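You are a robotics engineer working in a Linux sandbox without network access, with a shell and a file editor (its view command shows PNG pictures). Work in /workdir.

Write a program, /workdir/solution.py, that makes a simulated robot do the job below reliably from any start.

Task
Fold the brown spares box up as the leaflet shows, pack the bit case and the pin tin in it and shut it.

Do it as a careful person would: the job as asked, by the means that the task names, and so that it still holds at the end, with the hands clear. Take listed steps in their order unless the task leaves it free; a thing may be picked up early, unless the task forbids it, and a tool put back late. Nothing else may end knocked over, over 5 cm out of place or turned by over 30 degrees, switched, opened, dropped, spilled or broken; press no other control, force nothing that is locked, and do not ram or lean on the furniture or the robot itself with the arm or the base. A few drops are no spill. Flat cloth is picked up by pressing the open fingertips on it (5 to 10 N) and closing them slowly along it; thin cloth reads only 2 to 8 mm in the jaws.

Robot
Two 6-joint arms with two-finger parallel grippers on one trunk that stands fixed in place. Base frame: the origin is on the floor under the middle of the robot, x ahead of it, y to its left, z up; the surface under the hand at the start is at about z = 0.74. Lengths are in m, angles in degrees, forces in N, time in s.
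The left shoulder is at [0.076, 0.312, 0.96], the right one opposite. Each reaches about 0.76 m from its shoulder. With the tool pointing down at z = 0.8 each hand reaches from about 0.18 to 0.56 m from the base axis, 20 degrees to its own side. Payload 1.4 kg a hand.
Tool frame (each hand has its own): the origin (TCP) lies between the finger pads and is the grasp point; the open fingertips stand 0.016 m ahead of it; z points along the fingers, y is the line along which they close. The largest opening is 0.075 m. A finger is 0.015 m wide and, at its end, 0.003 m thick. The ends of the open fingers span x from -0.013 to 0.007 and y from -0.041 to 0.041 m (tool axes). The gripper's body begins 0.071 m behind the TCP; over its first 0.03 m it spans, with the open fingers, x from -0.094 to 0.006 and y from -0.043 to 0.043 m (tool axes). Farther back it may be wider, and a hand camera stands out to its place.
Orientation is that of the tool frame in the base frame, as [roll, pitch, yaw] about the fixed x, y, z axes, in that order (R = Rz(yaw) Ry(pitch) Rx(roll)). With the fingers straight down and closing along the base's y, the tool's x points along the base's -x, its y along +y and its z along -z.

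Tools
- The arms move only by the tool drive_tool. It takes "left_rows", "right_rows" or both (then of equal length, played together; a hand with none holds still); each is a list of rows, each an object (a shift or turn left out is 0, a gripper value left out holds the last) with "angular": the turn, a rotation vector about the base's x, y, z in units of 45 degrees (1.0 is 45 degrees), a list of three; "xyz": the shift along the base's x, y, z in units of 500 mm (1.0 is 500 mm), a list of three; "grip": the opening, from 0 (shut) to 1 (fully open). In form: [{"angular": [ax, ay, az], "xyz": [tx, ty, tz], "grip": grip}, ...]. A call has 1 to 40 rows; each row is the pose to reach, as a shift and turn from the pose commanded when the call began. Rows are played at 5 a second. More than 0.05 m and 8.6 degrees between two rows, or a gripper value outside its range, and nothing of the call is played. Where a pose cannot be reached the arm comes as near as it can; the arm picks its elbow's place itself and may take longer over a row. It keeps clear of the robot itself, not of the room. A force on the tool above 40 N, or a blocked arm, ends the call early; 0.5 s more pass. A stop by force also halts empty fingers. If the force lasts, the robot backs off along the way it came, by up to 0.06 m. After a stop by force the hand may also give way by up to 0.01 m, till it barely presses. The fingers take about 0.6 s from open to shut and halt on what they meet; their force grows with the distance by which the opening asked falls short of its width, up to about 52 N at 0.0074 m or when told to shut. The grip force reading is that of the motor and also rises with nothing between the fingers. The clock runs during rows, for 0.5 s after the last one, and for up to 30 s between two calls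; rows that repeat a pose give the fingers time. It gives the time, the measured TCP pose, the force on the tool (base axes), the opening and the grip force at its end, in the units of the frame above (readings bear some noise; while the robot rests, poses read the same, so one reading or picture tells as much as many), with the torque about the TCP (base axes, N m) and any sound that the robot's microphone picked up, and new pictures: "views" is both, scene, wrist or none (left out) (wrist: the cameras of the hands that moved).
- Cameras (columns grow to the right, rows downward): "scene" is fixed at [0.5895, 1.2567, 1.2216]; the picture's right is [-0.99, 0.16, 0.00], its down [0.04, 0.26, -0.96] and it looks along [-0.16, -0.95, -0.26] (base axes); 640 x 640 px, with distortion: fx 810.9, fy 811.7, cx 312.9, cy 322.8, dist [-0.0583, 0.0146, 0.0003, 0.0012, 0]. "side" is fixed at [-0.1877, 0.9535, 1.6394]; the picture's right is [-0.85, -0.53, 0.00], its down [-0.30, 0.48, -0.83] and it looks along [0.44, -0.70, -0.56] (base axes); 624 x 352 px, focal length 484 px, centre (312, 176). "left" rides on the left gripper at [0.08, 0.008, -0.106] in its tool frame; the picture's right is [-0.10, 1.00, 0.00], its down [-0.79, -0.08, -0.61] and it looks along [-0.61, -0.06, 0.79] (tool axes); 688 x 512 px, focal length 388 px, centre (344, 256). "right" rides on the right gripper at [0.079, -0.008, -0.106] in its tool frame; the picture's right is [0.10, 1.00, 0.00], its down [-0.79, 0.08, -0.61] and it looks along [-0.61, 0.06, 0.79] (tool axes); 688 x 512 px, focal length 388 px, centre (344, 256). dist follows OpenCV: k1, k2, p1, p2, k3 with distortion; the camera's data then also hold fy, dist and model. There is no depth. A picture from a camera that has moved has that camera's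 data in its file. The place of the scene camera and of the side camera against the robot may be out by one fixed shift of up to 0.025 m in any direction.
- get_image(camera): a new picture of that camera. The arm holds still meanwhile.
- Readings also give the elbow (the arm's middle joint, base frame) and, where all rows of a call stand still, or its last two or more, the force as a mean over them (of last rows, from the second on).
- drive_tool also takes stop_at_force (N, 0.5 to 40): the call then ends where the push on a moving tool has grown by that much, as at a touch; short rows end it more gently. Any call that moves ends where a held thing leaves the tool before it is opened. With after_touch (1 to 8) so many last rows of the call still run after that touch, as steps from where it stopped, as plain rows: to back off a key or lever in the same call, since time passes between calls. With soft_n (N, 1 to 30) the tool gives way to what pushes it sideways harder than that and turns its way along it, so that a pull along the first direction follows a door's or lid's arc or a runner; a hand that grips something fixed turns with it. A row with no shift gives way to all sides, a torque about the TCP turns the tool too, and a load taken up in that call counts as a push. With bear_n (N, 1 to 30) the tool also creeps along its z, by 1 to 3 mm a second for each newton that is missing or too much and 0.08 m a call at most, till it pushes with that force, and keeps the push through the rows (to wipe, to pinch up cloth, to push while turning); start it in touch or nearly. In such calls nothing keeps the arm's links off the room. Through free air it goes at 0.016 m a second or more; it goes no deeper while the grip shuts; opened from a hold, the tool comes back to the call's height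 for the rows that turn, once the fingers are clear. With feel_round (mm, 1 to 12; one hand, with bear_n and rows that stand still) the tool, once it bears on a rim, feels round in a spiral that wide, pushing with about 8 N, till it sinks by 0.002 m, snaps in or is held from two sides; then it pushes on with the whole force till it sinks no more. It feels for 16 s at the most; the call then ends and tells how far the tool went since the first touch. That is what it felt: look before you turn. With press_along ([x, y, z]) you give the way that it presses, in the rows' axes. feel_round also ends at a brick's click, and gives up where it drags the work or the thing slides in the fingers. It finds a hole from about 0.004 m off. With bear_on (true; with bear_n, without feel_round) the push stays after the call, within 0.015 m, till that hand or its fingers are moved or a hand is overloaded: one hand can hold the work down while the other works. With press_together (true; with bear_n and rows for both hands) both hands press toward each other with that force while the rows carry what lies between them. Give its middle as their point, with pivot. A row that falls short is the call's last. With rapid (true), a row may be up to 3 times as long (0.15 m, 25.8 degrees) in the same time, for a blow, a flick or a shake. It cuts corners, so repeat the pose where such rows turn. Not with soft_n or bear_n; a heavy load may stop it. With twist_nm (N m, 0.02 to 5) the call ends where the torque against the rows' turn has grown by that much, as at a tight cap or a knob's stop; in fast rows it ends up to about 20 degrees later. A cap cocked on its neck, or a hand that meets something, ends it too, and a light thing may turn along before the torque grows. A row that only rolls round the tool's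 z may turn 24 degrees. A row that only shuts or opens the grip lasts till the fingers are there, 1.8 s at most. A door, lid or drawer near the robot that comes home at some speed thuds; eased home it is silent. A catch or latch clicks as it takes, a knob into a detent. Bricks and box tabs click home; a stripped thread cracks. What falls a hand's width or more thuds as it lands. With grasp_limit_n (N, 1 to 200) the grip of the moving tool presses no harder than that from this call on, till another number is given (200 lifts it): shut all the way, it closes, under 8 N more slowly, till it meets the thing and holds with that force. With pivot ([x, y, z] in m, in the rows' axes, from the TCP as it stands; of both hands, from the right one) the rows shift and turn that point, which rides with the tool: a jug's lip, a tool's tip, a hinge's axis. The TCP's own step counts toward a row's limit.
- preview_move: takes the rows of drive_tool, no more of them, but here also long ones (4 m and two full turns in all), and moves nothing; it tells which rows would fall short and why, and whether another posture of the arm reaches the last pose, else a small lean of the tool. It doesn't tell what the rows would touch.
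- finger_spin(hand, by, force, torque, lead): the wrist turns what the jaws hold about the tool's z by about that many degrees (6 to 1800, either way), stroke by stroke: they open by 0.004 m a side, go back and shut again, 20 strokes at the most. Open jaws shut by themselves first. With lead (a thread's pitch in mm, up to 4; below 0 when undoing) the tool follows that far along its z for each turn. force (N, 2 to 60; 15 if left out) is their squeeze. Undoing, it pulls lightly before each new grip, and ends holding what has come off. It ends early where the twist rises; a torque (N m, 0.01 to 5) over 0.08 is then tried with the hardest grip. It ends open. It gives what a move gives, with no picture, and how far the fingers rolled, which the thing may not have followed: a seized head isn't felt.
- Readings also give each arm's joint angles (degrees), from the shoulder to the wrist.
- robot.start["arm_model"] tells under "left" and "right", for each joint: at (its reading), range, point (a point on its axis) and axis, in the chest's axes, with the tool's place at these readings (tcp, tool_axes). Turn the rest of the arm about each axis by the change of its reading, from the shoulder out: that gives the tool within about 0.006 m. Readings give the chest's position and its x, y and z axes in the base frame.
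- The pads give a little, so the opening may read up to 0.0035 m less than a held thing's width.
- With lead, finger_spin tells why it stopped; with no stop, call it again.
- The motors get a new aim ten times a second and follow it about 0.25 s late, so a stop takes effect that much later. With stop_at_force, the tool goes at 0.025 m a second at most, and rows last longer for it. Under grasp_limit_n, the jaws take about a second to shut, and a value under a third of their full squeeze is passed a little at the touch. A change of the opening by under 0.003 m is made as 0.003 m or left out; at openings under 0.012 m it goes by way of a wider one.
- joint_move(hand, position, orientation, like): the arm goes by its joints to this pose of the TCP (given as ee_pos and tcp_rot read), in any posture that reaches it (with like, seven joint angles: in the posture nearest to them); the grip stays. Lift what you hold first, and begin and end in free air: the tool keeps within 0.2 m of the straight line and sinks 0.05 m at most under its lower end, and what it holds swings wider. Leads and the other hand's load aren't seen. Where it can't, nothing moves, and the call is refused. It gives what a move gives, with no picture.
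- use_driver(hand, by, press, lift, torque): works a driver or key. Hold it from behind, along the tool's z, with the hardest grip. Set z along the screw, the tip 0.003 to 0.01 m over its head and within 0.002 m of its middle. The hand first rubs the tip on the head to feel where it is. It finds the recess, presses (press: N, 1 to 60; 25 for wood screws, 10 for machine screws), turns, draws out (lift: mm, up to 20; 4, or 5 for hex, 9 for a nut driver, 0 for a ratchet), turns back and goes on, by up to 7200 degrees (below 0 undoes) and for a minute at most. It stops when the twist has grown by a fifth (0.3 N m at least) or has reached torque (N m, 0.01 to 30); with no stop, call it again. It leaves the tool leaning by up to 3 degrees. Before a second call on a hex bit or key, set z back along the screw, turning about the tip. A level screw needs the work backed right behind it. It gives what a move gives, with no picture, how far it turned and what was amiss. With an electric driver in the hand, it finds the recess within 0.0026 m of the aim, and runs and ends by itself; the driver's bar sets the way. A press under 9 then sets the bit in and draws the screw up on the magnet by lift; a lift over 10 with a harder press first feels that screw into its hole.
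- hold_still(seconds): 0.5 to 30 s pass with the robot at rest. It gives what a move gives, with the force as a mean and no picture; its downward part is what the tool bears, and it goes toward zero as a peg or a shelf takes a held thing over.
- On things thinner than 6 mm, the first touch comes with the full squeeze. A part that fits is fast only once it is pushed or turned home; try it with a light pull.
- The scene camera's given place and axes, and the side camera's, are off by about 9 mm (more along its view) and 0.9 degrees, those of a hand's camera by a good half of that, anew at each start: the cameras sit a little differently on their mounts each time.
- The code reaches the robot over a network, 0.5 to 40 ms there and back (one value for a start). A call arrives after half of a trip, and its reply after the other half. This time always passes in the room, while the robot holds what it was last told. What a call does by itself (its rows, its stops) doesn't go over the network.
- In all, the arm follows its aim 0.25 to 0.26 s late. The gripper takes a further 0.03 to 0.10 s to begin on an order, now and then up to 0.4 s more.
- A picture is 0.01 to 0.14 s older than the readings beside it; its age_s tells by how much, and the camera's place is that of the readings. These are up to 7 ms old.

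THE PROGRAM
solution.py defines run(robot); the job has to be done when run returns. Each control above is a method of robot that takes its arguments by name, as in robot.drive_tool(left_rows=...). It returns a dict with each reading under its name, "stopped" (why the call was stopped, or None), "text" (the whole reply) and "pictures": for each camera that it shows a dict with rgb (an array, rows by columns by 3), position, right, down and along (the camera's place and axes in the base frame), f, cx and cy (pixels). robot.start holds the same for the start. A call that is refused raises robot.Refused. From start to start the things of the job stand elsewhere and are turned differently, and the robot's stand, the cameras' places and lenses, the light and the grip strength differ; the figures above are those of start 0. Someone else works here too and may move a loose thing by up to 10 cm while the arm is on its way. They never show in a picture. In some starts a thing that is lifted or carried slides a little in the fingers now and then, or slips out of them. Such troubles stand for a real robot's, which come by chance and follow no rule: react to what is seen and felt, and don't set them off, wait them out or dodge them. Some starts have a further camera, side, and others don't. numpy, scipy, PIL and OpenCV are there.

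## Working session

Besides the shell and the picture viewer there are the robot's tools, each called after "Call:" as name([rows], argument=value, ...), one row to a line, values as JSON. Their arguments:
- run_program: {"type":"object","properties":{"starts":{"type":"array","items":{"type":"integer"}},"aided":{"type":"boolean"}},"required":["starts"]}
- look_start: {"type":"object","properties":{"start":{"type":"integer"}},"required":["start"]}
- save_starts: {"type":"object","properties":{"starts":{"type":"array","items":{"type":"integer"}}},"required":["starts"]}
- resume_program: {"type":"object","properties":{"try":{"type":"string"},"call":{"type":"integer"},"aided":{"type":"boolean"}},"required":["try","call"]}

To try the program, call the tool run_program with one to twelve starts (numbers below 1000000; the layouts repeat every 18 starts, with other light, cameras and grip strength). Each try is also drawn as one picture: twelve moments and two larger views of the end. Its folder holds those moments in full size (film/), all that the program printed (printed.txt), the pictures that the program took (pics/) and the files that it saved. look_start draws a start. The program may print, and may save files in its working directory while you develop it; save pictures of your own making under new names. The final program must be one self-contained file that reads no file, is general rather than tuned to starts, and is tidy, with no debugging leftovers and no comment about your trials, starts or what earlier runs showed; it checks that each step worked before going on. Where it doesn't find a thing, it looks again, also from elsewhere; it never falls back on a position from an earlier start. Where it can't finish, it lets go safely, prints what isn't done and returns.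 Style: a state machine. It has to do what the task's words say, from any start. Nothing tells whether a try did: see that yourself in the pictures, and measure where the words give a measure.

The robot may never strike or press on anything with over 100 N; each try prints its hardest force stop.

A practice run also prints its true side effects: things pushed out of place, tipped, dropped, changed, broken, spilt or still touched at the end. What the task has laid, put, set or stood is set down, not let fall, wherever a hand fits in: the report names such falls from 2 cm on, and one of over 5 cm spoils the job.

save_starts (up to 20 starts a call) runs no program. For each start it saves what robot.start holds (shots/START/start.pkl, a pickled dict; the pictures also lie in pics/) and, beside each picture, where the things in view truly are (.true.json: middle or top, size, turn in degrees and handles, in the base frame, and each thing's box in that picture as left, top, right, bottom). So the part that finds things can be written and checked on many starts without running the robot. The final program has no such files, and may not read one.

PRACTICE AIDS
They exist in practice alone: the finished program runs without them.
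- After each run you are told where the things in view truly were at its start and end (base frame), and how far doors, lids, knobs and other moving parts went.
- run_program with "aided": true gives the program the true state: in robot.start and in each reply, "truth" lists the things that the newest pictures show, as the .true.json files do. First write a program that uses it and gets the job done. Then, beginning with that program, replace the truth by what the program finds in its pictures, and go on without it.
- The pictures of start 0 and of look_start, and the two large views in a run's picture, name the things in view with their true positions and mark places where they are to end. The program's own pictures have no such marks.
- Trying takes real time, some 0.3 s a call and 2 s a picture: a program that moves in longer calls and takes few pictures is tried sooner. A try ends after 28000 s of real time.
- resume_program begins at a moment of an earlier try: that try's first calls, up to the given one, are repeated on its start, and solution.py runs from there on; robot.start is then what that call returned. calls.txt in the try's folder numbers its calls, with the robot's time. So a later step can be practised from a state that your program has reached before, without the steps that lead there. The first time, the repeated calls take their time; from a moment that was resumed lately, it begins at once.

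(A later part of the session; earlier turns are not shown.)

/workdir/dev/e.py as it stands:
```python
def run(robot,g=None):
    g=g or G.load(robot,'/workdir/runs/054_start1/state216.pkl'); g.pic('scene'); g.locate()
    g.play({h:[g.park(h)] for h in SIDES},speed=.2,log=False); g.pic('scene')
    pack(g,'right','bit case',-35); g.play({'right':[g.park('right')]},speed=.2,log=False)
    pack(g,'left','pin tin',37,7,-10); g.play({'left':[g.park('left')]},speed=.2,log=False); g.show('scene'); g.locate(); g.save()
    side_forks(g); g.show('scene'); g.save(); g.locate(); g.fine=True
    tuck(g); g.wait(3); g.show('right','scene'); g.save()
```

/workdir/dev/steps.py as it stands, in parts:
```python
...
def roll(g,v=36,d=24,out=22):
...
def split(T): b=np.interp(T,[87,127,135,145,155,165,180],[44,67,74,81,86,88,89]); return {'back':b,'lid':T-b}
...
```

View /tmp/v.png

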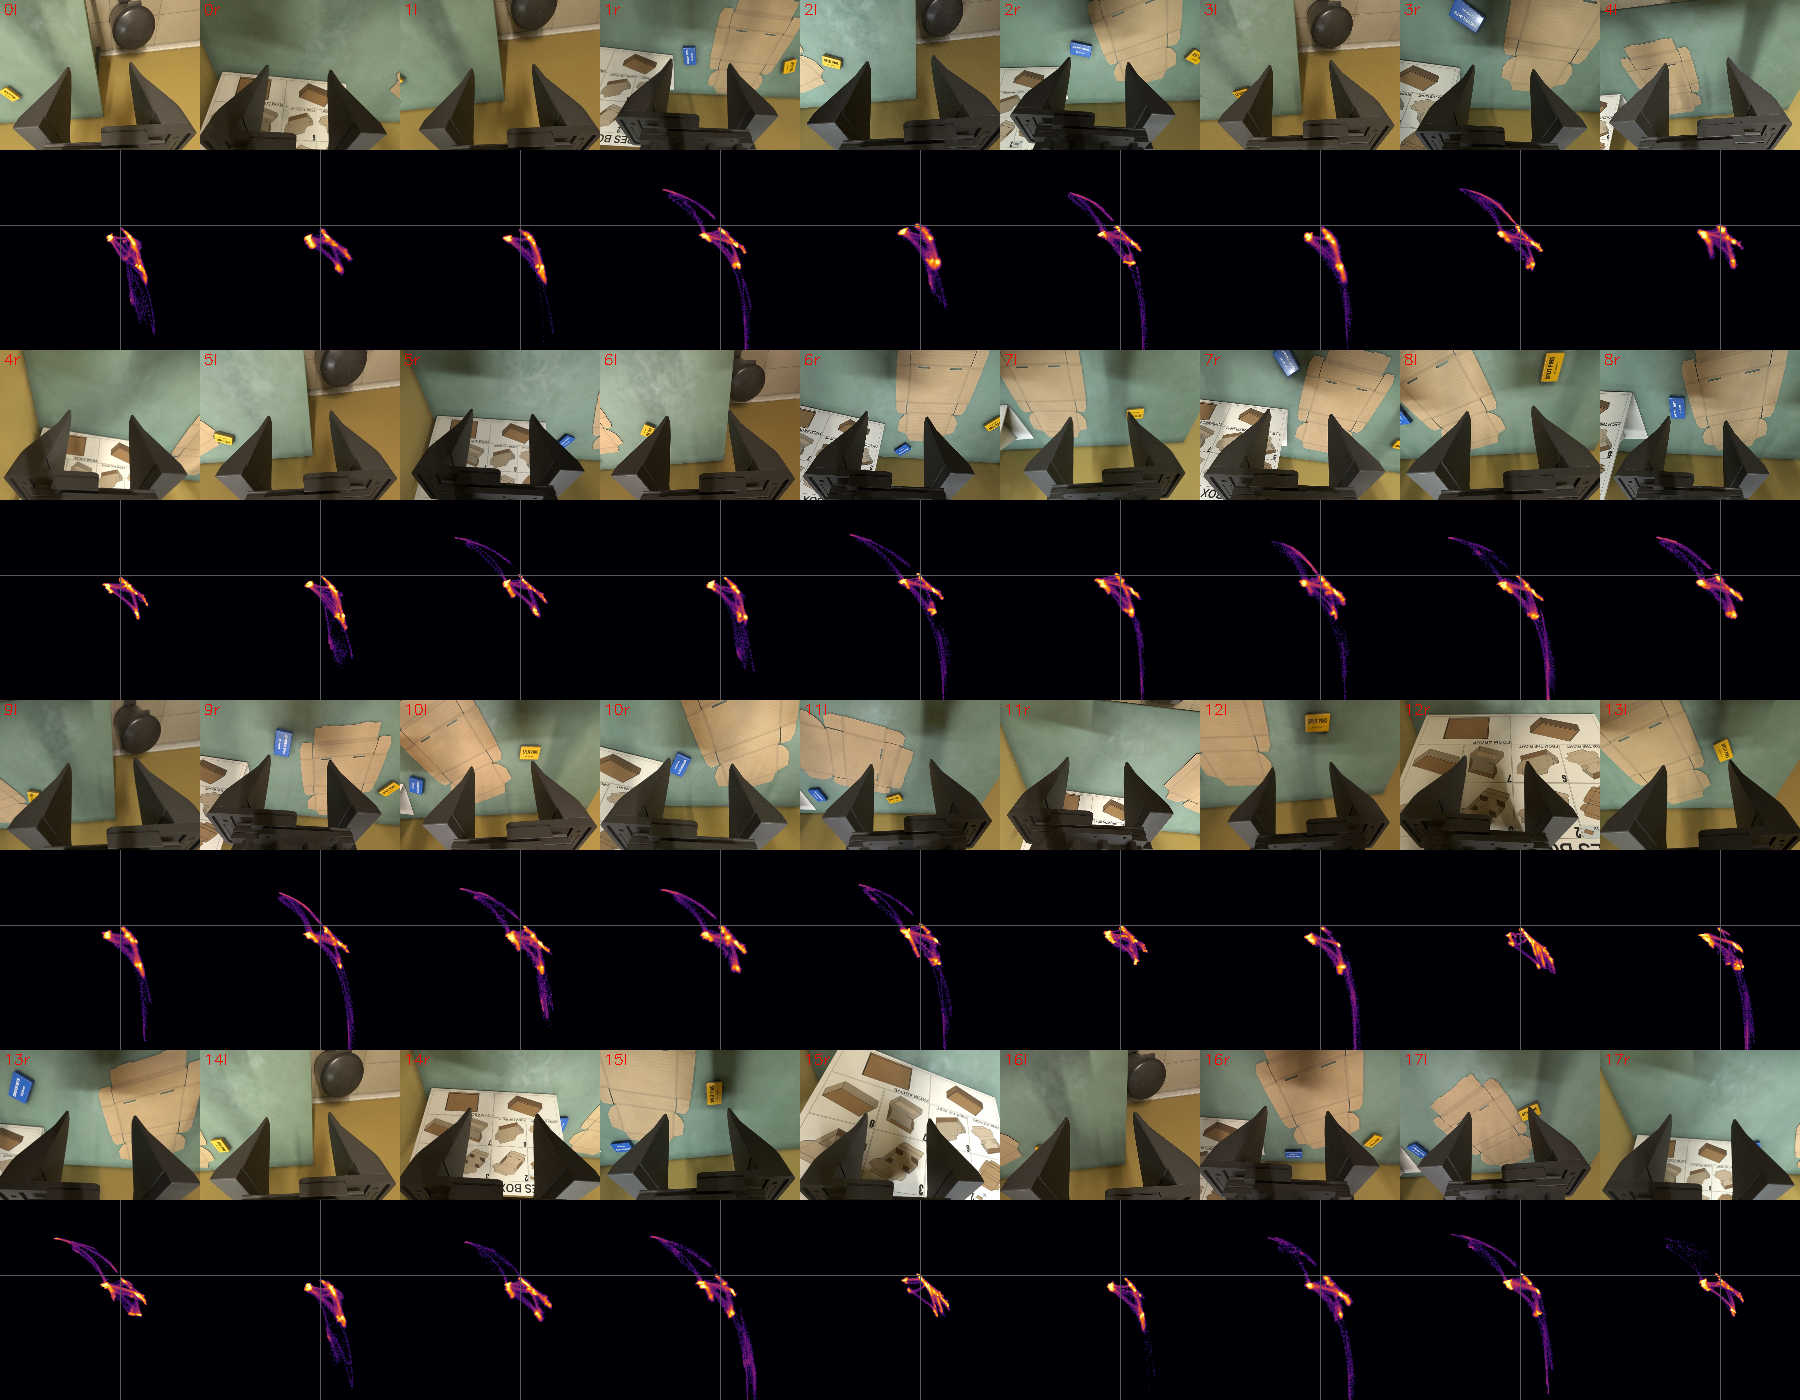

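```bash
mkdir -p /workdir/src && cd /workdir/src && cat > 1_math.py <<'EOF'
"""Fold the spares box, pack the bit case and the pin tin in it and shut it.

The hand cameras are calibrated on the flat blank and then follow a hinged model
of the box. The job is a state machine: every state has a test on what was last
seen and felt, and the first state whose test fails is the one to run.
"""
from collections import Counter
from dataclasses import dataclass, field, replace
from itertools import product

import cv2
import numpy as np
from scipy.ndimage import map_coordinates
from scipy.optimize import least_squares
from scipy.spatial import cKDTree
from scipy.spatial.transform import Rotation

MM = 1e-3
TABLE = 0.74
SIDES = {"left": 1, "right": -1}
OTHER = {"left": "right", "right": "left"}
X, Y, Z = np.eye(3)
DOWN = np.diag([-1.0, 1.0, -1.0])


class Trouble(Exception):
    """A step did not go as planned."""


# ---------------------------------------------------------------- geometry

def unit(v):
    v = np.asarray(v, float)
    return v / np.linalg.norm(v)


def sin(degrees):
    return np.sin(np.radians(degrees))


def cos(degrees):
    return np.cos(np.radians(degrees))


def bearing(v):
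    return np.degrees(np.arctan2(v[1], v[0]))


def wrap(degrees):
    return (degrees + 180) % 360 - 180


def expm(v):
    """Rotation matrix of a rotation vector."""
    return cv2.Rodrigues(np.array(v, float))[0]


def logm(r):
    return Rotation.from_matrix(r).as_rotvec()


def turn(axis, degrees):
    return expm(unit(axis) * np.radians(degrees))


def squared(m):
    u, _, v = np.linalg.svd(m)
    return u @ v


def pose(r=None, p=(0, 0, 0)):
    t = np.eye(4)
    if r is not None:
        t[:3, :3] = r
    t[:3, 3] = p
    return t


def inv(t):
    return pose(t[:3, :3].T, -t[:3, :3].T @ t[:3, 3])


def apply(t, points):
    return np.asarray(points, float) @ t[:3, :3].T + t[:3, 3]


def twist(x):
    return pose(expm(x[3:6]), x[:3])


def about(point, axis, degrees):
    """The motion that turns space about a line."""
    r = turn(axis, degrees)
    return pose(r, point - r @ point)


def blend(a, b, s):
    r = expm(s * logm(b[:3, :3] @ a[:3, :3].T)) @ a[:3, :3]
    return pose(r, a[:3, 3] + s * (b[:3, 3] - a[:3, 3]))


def gap(a, b):
    """Distance (m) and angle (degrees) between two poses."""
    return (np.linalg.norm(a[:3, 3] - b[:3, 3]),
            np.degrees(np.linalg.norm(logm(a[:3, :3] @ b[:3, :3].T))))


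def on_table(x, y, yaw=0.0):
    return pose(turn(Z, yaw), (x, y, TABLE))


def yaw_of(t):
    return bearing(t[:2, 0])


def hand(heading, lean=0.0, toward=None):
    """Tool orientation: fingers down, the camera looking along `heading`, then
    leant so that the tips point `lean` degrees to the bearing `toward`."""
    axis = np.cross(turn(Z, heading if toward is None else toward) @ X, Z)
    return turn(axis, lean) @ turn(Z, heading) @ DOWN


EOF
cat > 2_arm.py <<'EOF'
# ---------------------------------------------------------------- arms

JOINTS = [0, 1, 3, 4, 5, 6]
JOINT_STIFFNESS = np.array([80.0, 80.0, 80.0, 10.0, 10.0, 10.0])  # N m / rad
JOINT_PLAY = 0.004                     # rad by which friction makes a joint trail
WIDE = 75.0                            # the largest opening, mm
TIP = np.array([-0.002, 0.0, 0.016])   # between the fingertips, tool frame
PLATFORM = (0.19, 0.865)               # the robot's deck lies behind this x and below this z


@dataclass(frozen=True)
class Way:
    """A waypoint: the true tool pose, the opening (mm), and the force (base axes)
    that the tool is to exert at `point` (tool frame)."""
    pose: np.ndarray
    opening: float = 0.0
    push: np.ndarray = field(default_factory=lambda: np.zeros(3))
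    point: np.ndarray = field(default_factory=TIP.copy)

    def moved(self, motion):
        return replace(self, pose=motion @ self.pose)

    def up(self, mm):
        return self.moved(pose(p=Z * mm * MM))

    def back(self, mm):
        return replace(self, pose=self.pose @ pose(p=-Z * mm * MM))

    def opened(self, mm):
        return replace(self, opening=mm)

    def pressing(self, newtons):
        return replace(self, push=-Z * newtons)

    def toward(self, other, s):
        return Way(blend(self.pose, other.pose, s), self.opening + s * (other.opening - self.opening),
                   self.push + s * (other.push - self.push), self.point + s * (other.point - self.point))

    def hull(self):
        """Points on the gripper's body, wrist, camera and fingers, base frame."""
        points = list(product(np.linspace(-94, 6, 7), np.linspace(-43, 43, 6), (-71, -101)))
        points += [(32 * cos(a), 32 * sin(a), z) for a in range(0, 360, 45) for z in (-120, -150, -180, -210)]
        points += product((65, 95), (-15, 15), (-121, -91))
        for back in np.linspace(0, 87, 8):
            thick = 3 + min(0.38 * back, 25)
            points += [(x, e * (self.opening / 2 + y), 16 - back) for e in (1, -1) for y in (0, thick)
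                       for x in np.linspace(-8 - min(0.7 * back, 45), 5, 3)]
        return apply(self.pose, np.array(points) * MM)


def touch(frame, spot, rot, opening=0.0, push=(0, 0, 0), at=(0, 0, 0)):
    """The waypoint that brings the point `at` (mm from between the fingertips, tool axes)
    to `spot` (mm). Spot, orientation and push are given in `frame`."""
    point = TIP + np.array(at) * MM
    return Way(frame @ pose(rot, np.array(spot) * MM - rot @ point), opening, frame[:3, :3] @ push, point)


def camera_pose(picture):
    axes = np.array([picture["right"], picture["down"], picture["along"]]).T
    return pose(squared(axes), picture["position"])


class Arm:
    """One arm: its kinematics, its calibration and what it was last told.
    `read` poses are those of the motors, `true` poses are calibrated."""

    def __init__(self, start, side):
        self.side, self.sign = side, SIDES[side]
        model, chest = start["arm_model"][side], np.array(start["chest position"])
        self.q0 = np.radians(np.array(model["at"])[JOINTS])
        self.limits = np.radians(np.array(model["range"])[JOINTS])
        self.points = np.array(model["point"])[JOINTS] + chest
        self.axes = np.array([unit(a) for a in np.array(model["axis"])[JOINTS]])
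        self.tool0 = pose(squared(np.array(model["tool_axes"]).T), model["tcp"] + chest)
        self.offsets, self.mount_error = np.zeros(6), np.zeros(6)
        self.take(start)
        self.mount = inv(self.read) @ camera_pose(start["pictures"][side])
        self.settle()

    def take(self, reply):
        key = self.side + "_"
        rot = Rotation.from_euler("xyz", reply[key + "tcp_rot"], degrees=True)
        self.read = pose(rot.as_matrix(), reply[key + "ee_pos"])
        self.q = np.radians(np.array(reply[key + "joint angles"])[JOINTS])
        self.opening = reply[key + "grip_width"] / MM

    def settle(self):
        """Take the measured pose as the commanded one, as the robot does after a stop."""
        self.command, self.way = self.read, Way(self.tool, self.opening)
        self.aim, self.lead = self.ik(self.way.pose, self.q)[0], np.zeros(6)

    def chain(self, q):
        """Tool pose, joint axes and joint points for joint angles q."""
        r, p, axes, points = np.eye(3), np.zeros(3), [], []
        for axis, point, angle in zip(self.axes, self.points, q - self.q0):
            axes.append(r @ axis)
            points.append(r @ point + p)
            step = expm(axis * angle)
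            p = p + r @ (point - step @ point)
            r = r @ step
        return pose(r, p) @ self.tool0, np.array(axes), np.array(points)

    def fk(self, q):
        return self.chain(q)[0]

    def ik(self, target, q=None):
        """Joint angles for a pose and their margin to the limits (degrees; < 0: out of reach)."""
        if q is None:
            q = [-self.sign * np.radians(self.facing(target[:3, 3])), 0.6, 1.0, 1.0, 1.57, 0.0]
        q, weight = np.array(q, float), np.array([1, 1, 1, 0.2, 0.2, 0.2])
        for _ in range(25):
            t, axes, points = self.chain(q)
            error = np.r_[target[:3, 3] - t[:3, 3], logm(target[:3, :3] @ t[:3, :3].T)]
            if np.abs(error).max() < 2e-5:
                q[5] = np.radians(wrap(np.degrees(q[5])))
                read = q - self.offsets
                return q, np.degrees(min((read - self.limits[:, 0]).min(), (self.limits[:, 1] - read).min()))
            jac = np.vstack([np.cross(axes, t[:3, 3] - points).T, axes.T]) * weight[:, None]
            step = np.linalg.solve(jac.T @ jac + 1e-6 * np.eye(6), jac.T @ (error * weight))
            q += step * min(1, 0.5 / np.abs(step).max())
        return q, -90.0

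    def facing(self, point):
        """The bearing of a point from the arm's foot."""
        return bearing(point[:2] - self.points[0, :2])

    def read_joints(self, read):
        return self.ik(read, self.q)[0]

    @property
    def tool(self):
        return self.fk(self.read_joints(self.read) + self.offsets)

    def eye(self, q):
        """The true camera pose at the joint readings q."""
        return self.fk(q + self.offsets) @ self.mount @ twist(self.mount_error)

    def commands(self, ways):
        """The poses to command along these waypoints: the soft joints are led by
        their play and wound up by the torque that the push takes."""
        poses, aim, lead = [], self.aim, self.lead
        for way in ways:
            q, margin = self.ik(way.pose, aim)
            if margin < -3:
                raise Trouble(f"the {self.side} hand cannot reach")
            lead, aim = np.clip(lead + 2 * (q - aim), -JOINT_PLAY, JOINT_PLAY), q
            t, axes, points = self.chain(q)
            torque = (np.cross(apply(t, way.point) - points, way.push) * axes).sum(1)
            poses.append((self.fk(q + lead - self.offsets + torque / JOINT_STIFFNESS), way, aim, lead))
        return poses

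    def row(self, command, opening):
        return {"xyz": list((command[:3, 3] - self.command[:3, 3]) / 0.5),
                "angular": list(np.degrees(logm(command[:3, :3] @ self.command[:3, :3].T)) / 45),
                "grip": float(np.clip(opening / WIDE, 0, 1))}


class Rig:
    """Both arms, moved along waypoints."""

    def __init__(self, robot):
        self.robot = robot
        self.arms = {side: Arm(robot.start, side) for side in SIDES}

    def __getitem__(self, side):
        return self.arms[side]

    def rows(self, paths, speed, spin):
        """Waypoints at 5 a second; hands pass their n-th waypoints together."""
        now, rows = {side: self[side].way for side in paths}, {side: [] for side in paths}
        for i in range(max(map(len, paths.values()))):
            then, seconds = {side: path[min(i, len(path) - 1)] for side, path in paths.items()}, 0.2
            for a, b in zip(now.values(), then.values()):
                distance, angle = gap(a.pose, b.pose)
                seconds = max(seconds, distance / speed, angle / spin, abs(a.opening - b.opening) / 125,
                              np.linalg.norm(a.push - b.push) / 12.5)
            count = int(np.ceil(seconds * 5 - 1e-6))
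            for side in paths:
                rows[side] += [now[side].toward(then[side], (j + 1) / count) for j in range(count)]
            now = then
        return rows

    def play(self, paths, speed=0.1, spin=35, hold=0.2, **options):
        """Move along the paths (side -> waypoints) and rest for `hold` seconds. Gives the replies' text."""
        todo, text = self.rows(paths, speed, spin), ""
        todo = {side: self[side].commands(ways + ways[-1:] * round(hold * 5)) for side, ways in todo.items()}
        slips = 0
        while count := min(40, *map(len, todo.values())):
            rows = {side + "_rows": [self[side].row(step[0], step[1].opening) for step in steps[:count]]
                    for side, steps in todo.items()}
            try:
                reply = self.robot.drive_tool(**rows, **options)
            except self.robot.Refused as refusal:
                raise Trouble(f"refused: {refusal}")
            text += reply["text"]
            for arm in self.arms.values():
                arm.take(reply)
            if reply["stopped"] or "out of reach" in reply["text"]:
                for side in paths:
                    self[side].settle()
                raise Trouble(reply["stopped"] or "out of reach")
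            for side, steps in todo.items():
                arm = self[side]
                arm.command, arm.way, arm.aim, arm.lead = steps[count - 1]
                del steps[:count]
        return text

    def view(self, side):
        arm, picture = self[side], self.robot.get_image(camera=side)["pictures"][side]
        return View(picture, arm, arm.read_joints(camera_pose(picture) @ inv(arm.mount)))


EOF
cat > 3_box.py <<'EOF'
# ---------------------------------------------------------------- the box
# Box frame: u toward the lid, v to the left, z up from the table; mm on the flat blank.

CARD = 3.0
FOLD, WALL, SIDE_FOLD, LID_FOLD, WING_FOLD, FLAP_FOLD = 61.5, 43.0, 91.5, 104.5, 87.0, 218.0
EAR_FOLD, INNER_FOLD = 58.2, -111.3


def mirrored(half):
    return half + [(u, -v) for u, v in half[::-1]]


def blank():
    """Panel name -> (parent, point on the crease, axis of the crease, outline); parents come first."""
    panels = {
        "base": (None, None, None, mirrored([(-FOLD, SIDE_FOLD), (FOLD, SIDE_FOLD)])),
        "front": ("base", (-FOLD, 0), Y, mirrored([(-104.6, 93.2), (-FOLD, 93.2)])),
        "top": ("front", (-104.6, 0), Y, mirrored([(INNER_FOLD, 89.0), (-104.6, 89.4)])),
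        "inner": ("top", (INNER_FOLD, 0), Y, mirrored([(-152.4, 86.3), (INNER_FOLD, 89.0)])),
        "back": ("base", (FOLD, 0), -Y, mirrored([(FOLD, 91.8), (LID_FOLD, 91.8)])),
        "lid": ("back", (LID_FOLD, 0), -Y, mirrored([(LID_FOLD, 87.3), (FLAP_FOLD, 87.6)])),
        "flap": ("lid", (FLAP_FOLD, 0), -Y, mirrored([(FLAP_FOLD, 82.5), (253.1, 70.6)])),
    }
    for side, e in SIDES.items():
        for name, parent, (u0, v0), axis, outline in (
                (" tab", "inner", (-152.4, 0), Y, [(-152.4, 33), (-155.4, 35), (-155.4, 66), (-152.4, 68)]),
                (" side", "base", (0, SIDE_FOLD), e * X,
                 [(-EAR_FOLD, SIDE_FOLD), (-EAR_FOLD, 135), (EAR_FOLD, 135), (EAR_FOLD, SIDE_FOLD)]),
                (" front ear", side + " side", (-EAR_FOLD, 0), Y,
                 [(-EAR_FOLD, 95.1), (-114, 95.1), (-114, 123), (-93.8, 133.1), (-EAR_FOLD, 133.1)]),
                (" back ear", side + " side", (EAR_FOLD, 0), -Y,
                 [(EAR_FOLD, 133), (89, 133), (108.9, 122.9), (108.9, 95), (EAR_FOLD, 95)]),
                (" wing", "lid", (0, WING_FOLD), e * X, [(110.6, 87), (112.6, 94.4), (118, 102.2), (129.4, 111.6),
                                                         (149.2, 122.3), (197.8, 122.3), (211.3, 87)])):
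            panels[side + name] = (parent, (u0, e * v0), axis, [(u, e * v) for u, v in outline])
    return panels


def both_faces(points):
    return np.array([(u, v, z) for z in (0, CARD) for u, v in points]) * MM


def rim(outline, spacing=4.0):
    """Points along a panel's edges, on both its faces, and the edges' directions."""
    points, directions = [], []
    for a, b in zip(np.array(outline), np.roll(outline, -1, 0)):
        length = np.linalg.norm(b - a)
        for s in np.linspace(3, length - 3, int(length / spacing)) if length > 7 else ():
            points.append(a + (b - a) * s / length)
            directions.append(np.r_[(b - a) / length, 0])
    return both_faces(points), np.array(directions * 2)


PANELS = blank()
CORNERS = {name: both_faces(panel[3]) for name, panel in PANELS.items()}
RIMS = {name: rim(panel[3]) for name, panel in PANELS.items()}


def lineage(name):
    """The creases between the base and a panel."""
    return [] if name == "base" else lineage(PANELS[name][0]) + [name]


def crease(name, angle):
    _, point, axis, _ = PANELS[name]
    return about(np.r_[point, CARD / 2] * MM, axis, angle)


@dataclass(frozen=True)
class Box:
    """Where the box stands and how far each crease is bent (degrees)."""
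    pose: np.ndarray
    angles: dict = field(default_factory=lambda: dict.fromkeys(PANELS, 0.0))

    def __getitem__(self, name):
        return self.angles[name]

    def at(self, where):
        return replace(self, pose=where)

    def bent(self, angles):
        return replace(self, angles={**self.angles, **angles})

    def local(self, name, angles=None):
        """The motion that takes a panel from the flat blank to its place, in the box frame."""
        angles, motion = {**self.angles, **(angles or {})}, np.eye(4)
        for link in lineage(name):
            motion = motion @ crease(link, angles[link])
        return motion

    def on(self, name, point, angles=None):
        """Where a point of the blank (mm) lies in the box frame, and its panel's inward normal."""
        motion = self.local(name, angles)
        return apply(motion, np.array(point) * MM) / MM, motion[:3, 2]

    def frames(self):
        frames = {"base": self.pose}
        for name, (parent, *_) in PANELS.items():
            if parent:
                frames[name] = frames[parent] @ crease(name, self[name]) if self[name] else frames[parent]
        return frames

    def solids(self):
        return [apply(frame, CORNERS[name]) for name, frame in self.frames().items()]

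    def edges(self):
        """Points on all edges, the edges' directions and the names of their panels."""
        frames = self.frames()
        return (np.vstack([apply(frames[name], RIMS[name][0]) for name in PANELS]),
                np.vstack([RIMS[name][1] @ frames[name][:3, :3].T for name in PANELS]),
                np.concatenate([[name] * len(RIMS[name][0]) for name in PANELS]))


def spring(angle, length=186.0):
    """The torque (N m) that bends a fresh crease of this length (mm) so far."""
    return 0.0046 * length / 186 * (min(angle, 15) + 0.35 * max(0, angle - 15))


EOF
cat > 4_see.py <<'EOF'
# ---------------------------------------------------------------- seeing

COARSE = 4                          # pixels to a cell of the coarse search
CELL = 0.004                        # the table map's cell (m), ...
MAP_FROM, MAP_SHAPE = np.array([0.05, -0.6]), (210, 300)   # ... its first cell and its size
ITEMS = {"bit case": (74.0, 46.0, 18.0), "pin tin": (62.0, 42.0, 18.0)}


class View:
    """A hand camera's picture, sorted by colour, with the joint readings it was taken at."""

    def __init__(self, picture, arm, q):
        self.arm, self.q, self.eye = arm, q, arm.eye(q)
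        self.f, self.centre = picture["f"], np.array([picture["cx"], picture["cy"]])
        red, green, blue = cv2.split(cv2.GaussianBlur(picture["rgb"].astype(np.float32), (0, 0), 0.9) + 4)
        warm, cool, lit = np.log(red / green), np.log(blue / green), np.maximum(red, np.maximum(green, blue))
        self.warmth = red - green
        self.table = (warm < -0.04) & (cool > -0.55) & (cool < 0.08) & (lit > 35)
        self.card = (warm > 0.14) & (cool > -2.2 * warm) & (cool < -0.6 * warm) & (lit > 55)
        self.colour = {"bit case": (cool > 0.16) & (warm < -0.08) & (lit > 40),
                       "pin tin": (cool < -0.95) & (cool < -3.2 * warm) & (warm > 0.03) & (lit > 60)}
        self.votes = cv2.resize(self.card.astype(np.float32) - self.table, None, fx=1 / COARSE, fy=1 / COARSE,
                                interpolation=cv2.INTER_AREA)

    def project(self, points):
        seen = apply(inv(self.eye), points)
        return seen[..., :2] / np.maximum(seen[..., 2:], 0.02) * self.f + self.centre

    def silhouette(self, solids, scale):
        mask = np.zeros([round(n * scale) for n in self.table.shape], np.uint8)
        pixels = np.round(((self.project(np.vstack(solids)) + 0.5) * scale - 0.5) * 16).astype(np.int32)
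        for corners in np.split(pixels, np.cumsum([len(solid) for solid in solids])[:-1]):
            cv2.fillConvexPoly(mask, cv2.convexHull(corners), 1, shift=4)
        return mask

    def sample(self, image, pixels, scale=1):
        at = (pixels + 0.5) * scale - 0.5
        return map_coordinates(image.astype(np.float32), [at[..., 1], at[..., 0]], order=1)

    def mapped(self, mask, height=0.0):
        """A mask of the picture as a map of the level plane so high above the table."""
        cells = MAP_FROM + np.moveaxis(np.indices(MAP_SHAPE), 0, -1) * CELL
        return self.sample(mask, self.project(np.dstack([cells, np.full(MAP_SHAPE, TABLE + height)]))) > 0.5

    def unproject(self, pixels, height):
        rays = np.c_[(pixels - self.centre) / self.f, np.ones(len(pixels))] @ self.eye[:3, :3].T
        return self.eye[:3, 3] + rays * (TABLE + height - self.eye[2, 3]) / np.minimum(rays[:, 2:], -0.05)


def match(box, views, creases=(), step=16.0):
    """Shift the box and bend the given creases until its silhouette covers the most card
    and the least table. Gives the box and its score."""
    expected = box

    def score(trial):
        solids = trial.solids()
        covered = sum(view.votes[view.silhouette(solids, 1 / COARSE) > 0].sum() for view in views)
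        return covered - sum(min(abs(trial[name] - expected[name]), 30) for name in creases)

    best = score(box)
    while step > 1.5:
        middle = np.vstack(box.solids()).mean(0)
        trials = []
        for s in (step, -step):
            trials += [box.at(pose(p=axis * s * MM) @ box.pose) for axis in (X, Y)]
            trials += [box.at(about(middle, Z, s / 2) @ box.pose)]
            trials += [box.bent({name: np.clip(box[name] + k * s, 0, 105)}) for name in creases for k in (1, 4)]
        scores = [score(trial) for trial in trials]
        if max(scores) > best:
            box, best = trials[np.argmax(scores)], max(scores)
        else:
            step /= 2
    return box, best


def outline_errors(view, box, reach):
    """Seek the border between card and table within `reach` pixels of the box's outline.
    Gives the edge points, their panels, their normals in the picture and the borders' distances."""
    points, directions, names = box.edges()
    pixels = view.project(points)
    along = view.project(points + directions * MM) - pixels
    normals = along[:, ::-1] * (1, -1) / (np.linalg.norm(along, axis=1, keepdims=True) + 1e-9)
    mask = view.silhouette(box.solids(), 2)
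    outward = view.sample(mask, pixels - 1.2 * normals, 2) - view.sample(mask, pixels + 1.2 * normals, 2)
    keep = (np.abs(outward) > 0.7) & (pixels > 4).all(1) & (pixels < np.array(view.table.shape[::-1]) - 5).all(1)
    points, names, pixels, normals = points[keep], names[keep], pixels[keep], (normals * np.sign(outward)[:, None])[keep]

    steps = np.arange(-reach - 1.5, reach + 1.6, 0.5)
    profile = view.sample(view.warmth, pixels[:, None] + steps[:, None] * normals[:, None])
    drop, steps = profile[:, :-4] - profile[:, 4:], steps[2:-2]
    i = np.clip((drop * np.exp(-0.5 * (steps / reach) ** 2)).argmax(1), 1, len(steps) - 2)
    before, peak, after = (drop[np.arange(len(i)), i + k] for k in (-1, 0, 1))
    errors = steps[i] + 0.25 * np.clip((before - after) / np.minimum(before - 2 * peak + after, -1e-6), -2, 2)
    found = pixels + errors[:, None] * normals
    good = ((peak > 9) & (view.sample(view.table, found + 3 * normals) > 0.5)
            & (view.sample(view.card, found - 3 * normals) + view.sample(view.card, found - 6 * normals) > 0.5))
    return points[good], names[good], normals[good], errors[good]


def refine(box, views, creases=(), free=(0, 1, 5), reaches=(10, 6, 4, 3)):
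    """Fit the box's pose (the `free` ones of three shifts and three turns) and the given creases
    to the borders seen. Gives the box, the number of borders and the share of them that it meets."""
    expected, errors = box, np.zeros(0)
    stiffness = np.r_[np.array([1 / 0.02] * 3 + [1 / 0.1] * 3)[list(free)], [1 / 0.02] * len(creases)] ** 2
    for reach in reaches:
        frames, origin, rates, errors = box.frames(), box.pose[:3, 3], [], []
        for view in views:
            points, names, normals, error = outline_errors(view, box, reach)
            seen = apply(inv(view.eye), points)
            slope = np.c_[normals, -(normals * seen[:, :2]).sum(1) / seen[:, 2]] * view.f / seen[:, 2:]
            slope = slope @ view.eye[:3, :3].T
            columns = [np.c_[slope, np.cross(points - origin, slope)][:, free]]
            for name in creases:
                _, point, axis, _ = PANELS[name]
                lever = points - apply(frames[name], np.r_[point, CARD / 2] * MM)
                moves = np.isin(names, [panel for panel in PANELS if name in lineage(panel)])
                columns.append((moves * (np.cross(lever, slope) @ frames[name][:3, :3] @ axis))[:, None])
            rates.append(np.hstack(columns))
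            errors.append(error)
        rates, errors = np.vstack(rates), np.concatenate(errors)
        if len(errors) < 30:
            return box, len(errors), 0.0
        pull = np.r_[np.zeros(len(free)), [np.radians(expected[name] - box[name]) for name in creases]]
        change = np.zeros(len(pull))
        for _ in range(6):
            weights = 1 / (1 + ((errors - rates @ change) / (reach / 3)) ** 2)
            change = np.linalg.solve(rates.T * weights @ rates + np.diag(stiffness),
                                     rates.T @ (weights * errors) + stiffness * pull)
        errors = errors - rates @ change
        motion = np.zeros(6)
        motion[list(free)] = change[:len(free)]
        box = box.at(pose(expm(motion[3:]) @ box.pose[:3, :3], origin + motion[:3]))
        box = box.bent({name: box[name] + np.degrees(d) for name, d in zip(creases, change[len(free):])})
    return box, len(errors), np.mean(np.abs(errors) < 1.5)


def search(box, views):
    """The box's pose with nothing known of where it stands, or None if there is no card in sight."""
    seen = [(view.mapped(view.card), view.mapped(view.table)) for view in views]
    cells = sum(card.astype(int) - table for card, table in seen) > 0
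    cells[round((0.68 - MAP_FROM[0]) / CELL):] = False
    cells = cv2.morphologyEx(cells.astype(np.uint8), cv2.MORPH_OPEN, np.ones((9, 9), np.uint8))
    count, _, stats, middles = cv2.connectedComponentsWithStats(cells)
    if count < 2:
        return None
    middle = MAP_FROM + middles[1 + stats[1:, cv2.CC_STAT_AREA].argmax()][::-1] * CELL
    offset = pose(p=-np.vstack(box.at(np.eye(4)).solids()).mean(0) * (1, 1, 0))
    return max((match(box.at(on_table(*middle, yaw) @ offset), views, step=32) for yaw in range(0, 360, 45)),
               key=lambda found: found[1])[0]


def find_item(name, view):
    """The pose of an item lying on the table (x along its length) and how far its
    outline is from the item's size (mm), or None."""
    length, width, height = ITEMS[name]
    mask = cv2.morphologyEx(view.colour[name].astype(np.uint8), cv2.MORPH_OPEN, np.ones((2, 2), np.uint8))
    count, labels = cv2.connectedComponents(cv2.dilate(mask, np.ones((9, 9), np.uint8)))
    found = []
    for label in range(1, count):
        pixels = np.argwhere((labels == label) & (mask > 0))[:, ::-1].astype(np.float32)
        if len(pixels) < 150:
            continue
        pixels = cv2.convexHull(pixels)[:, 0]
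        top, waist = ((view.unproject(pixels, h * MM)[:, :2] / MM).astype(np.float32) for h in (height, height / 2))
        area, footprint = cv2.intersectConvexConvex(top, waist)
        if area > 0.3 * length * width:
            middle, size, yaw = cv2.minAreaRect(footprint)
            misfit = abs(max(size) - length) + abs(min(size) - width)
            found.append((on_table(*np.array(middle) * MM, yaw + 90 * (size[0] < size[1])), misfit))
    return min(found, key=lambda item: item[1], default=None)


def item_solid(name, where):
    length, width, height = ITEMS[name]
    return apply(where, np.array(list(product((-length / 2, length / 2), (-width / 2, width / 2), (0, height)))) * MM)


def footprint(solids):
    """The table map's cells under the solids."""
    cells = np.zeros(MAP_SHAPE, np.uint8)
    for solid in solids:
        corners = np.round((solid[:, 1::-1] - MAP_FROM[::-1]) / CELL).astype(np.int32)
        cv2.fillConvexPoly(cells, cv2.convexHull(corners), 1)
    return cells > 0


def distance_to(cells):
    return cv2.distanceTransform((~cells).astype(np.uint8), cv2.DIST_L2, 5) * CELL


def look_up(table_map, points):
    return map_coordinates(table_map, ((points[:, :2] - MAP_FROM) / CELL).T, order=1, mode="nearest")


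EOF
```

```text
(no output)
```

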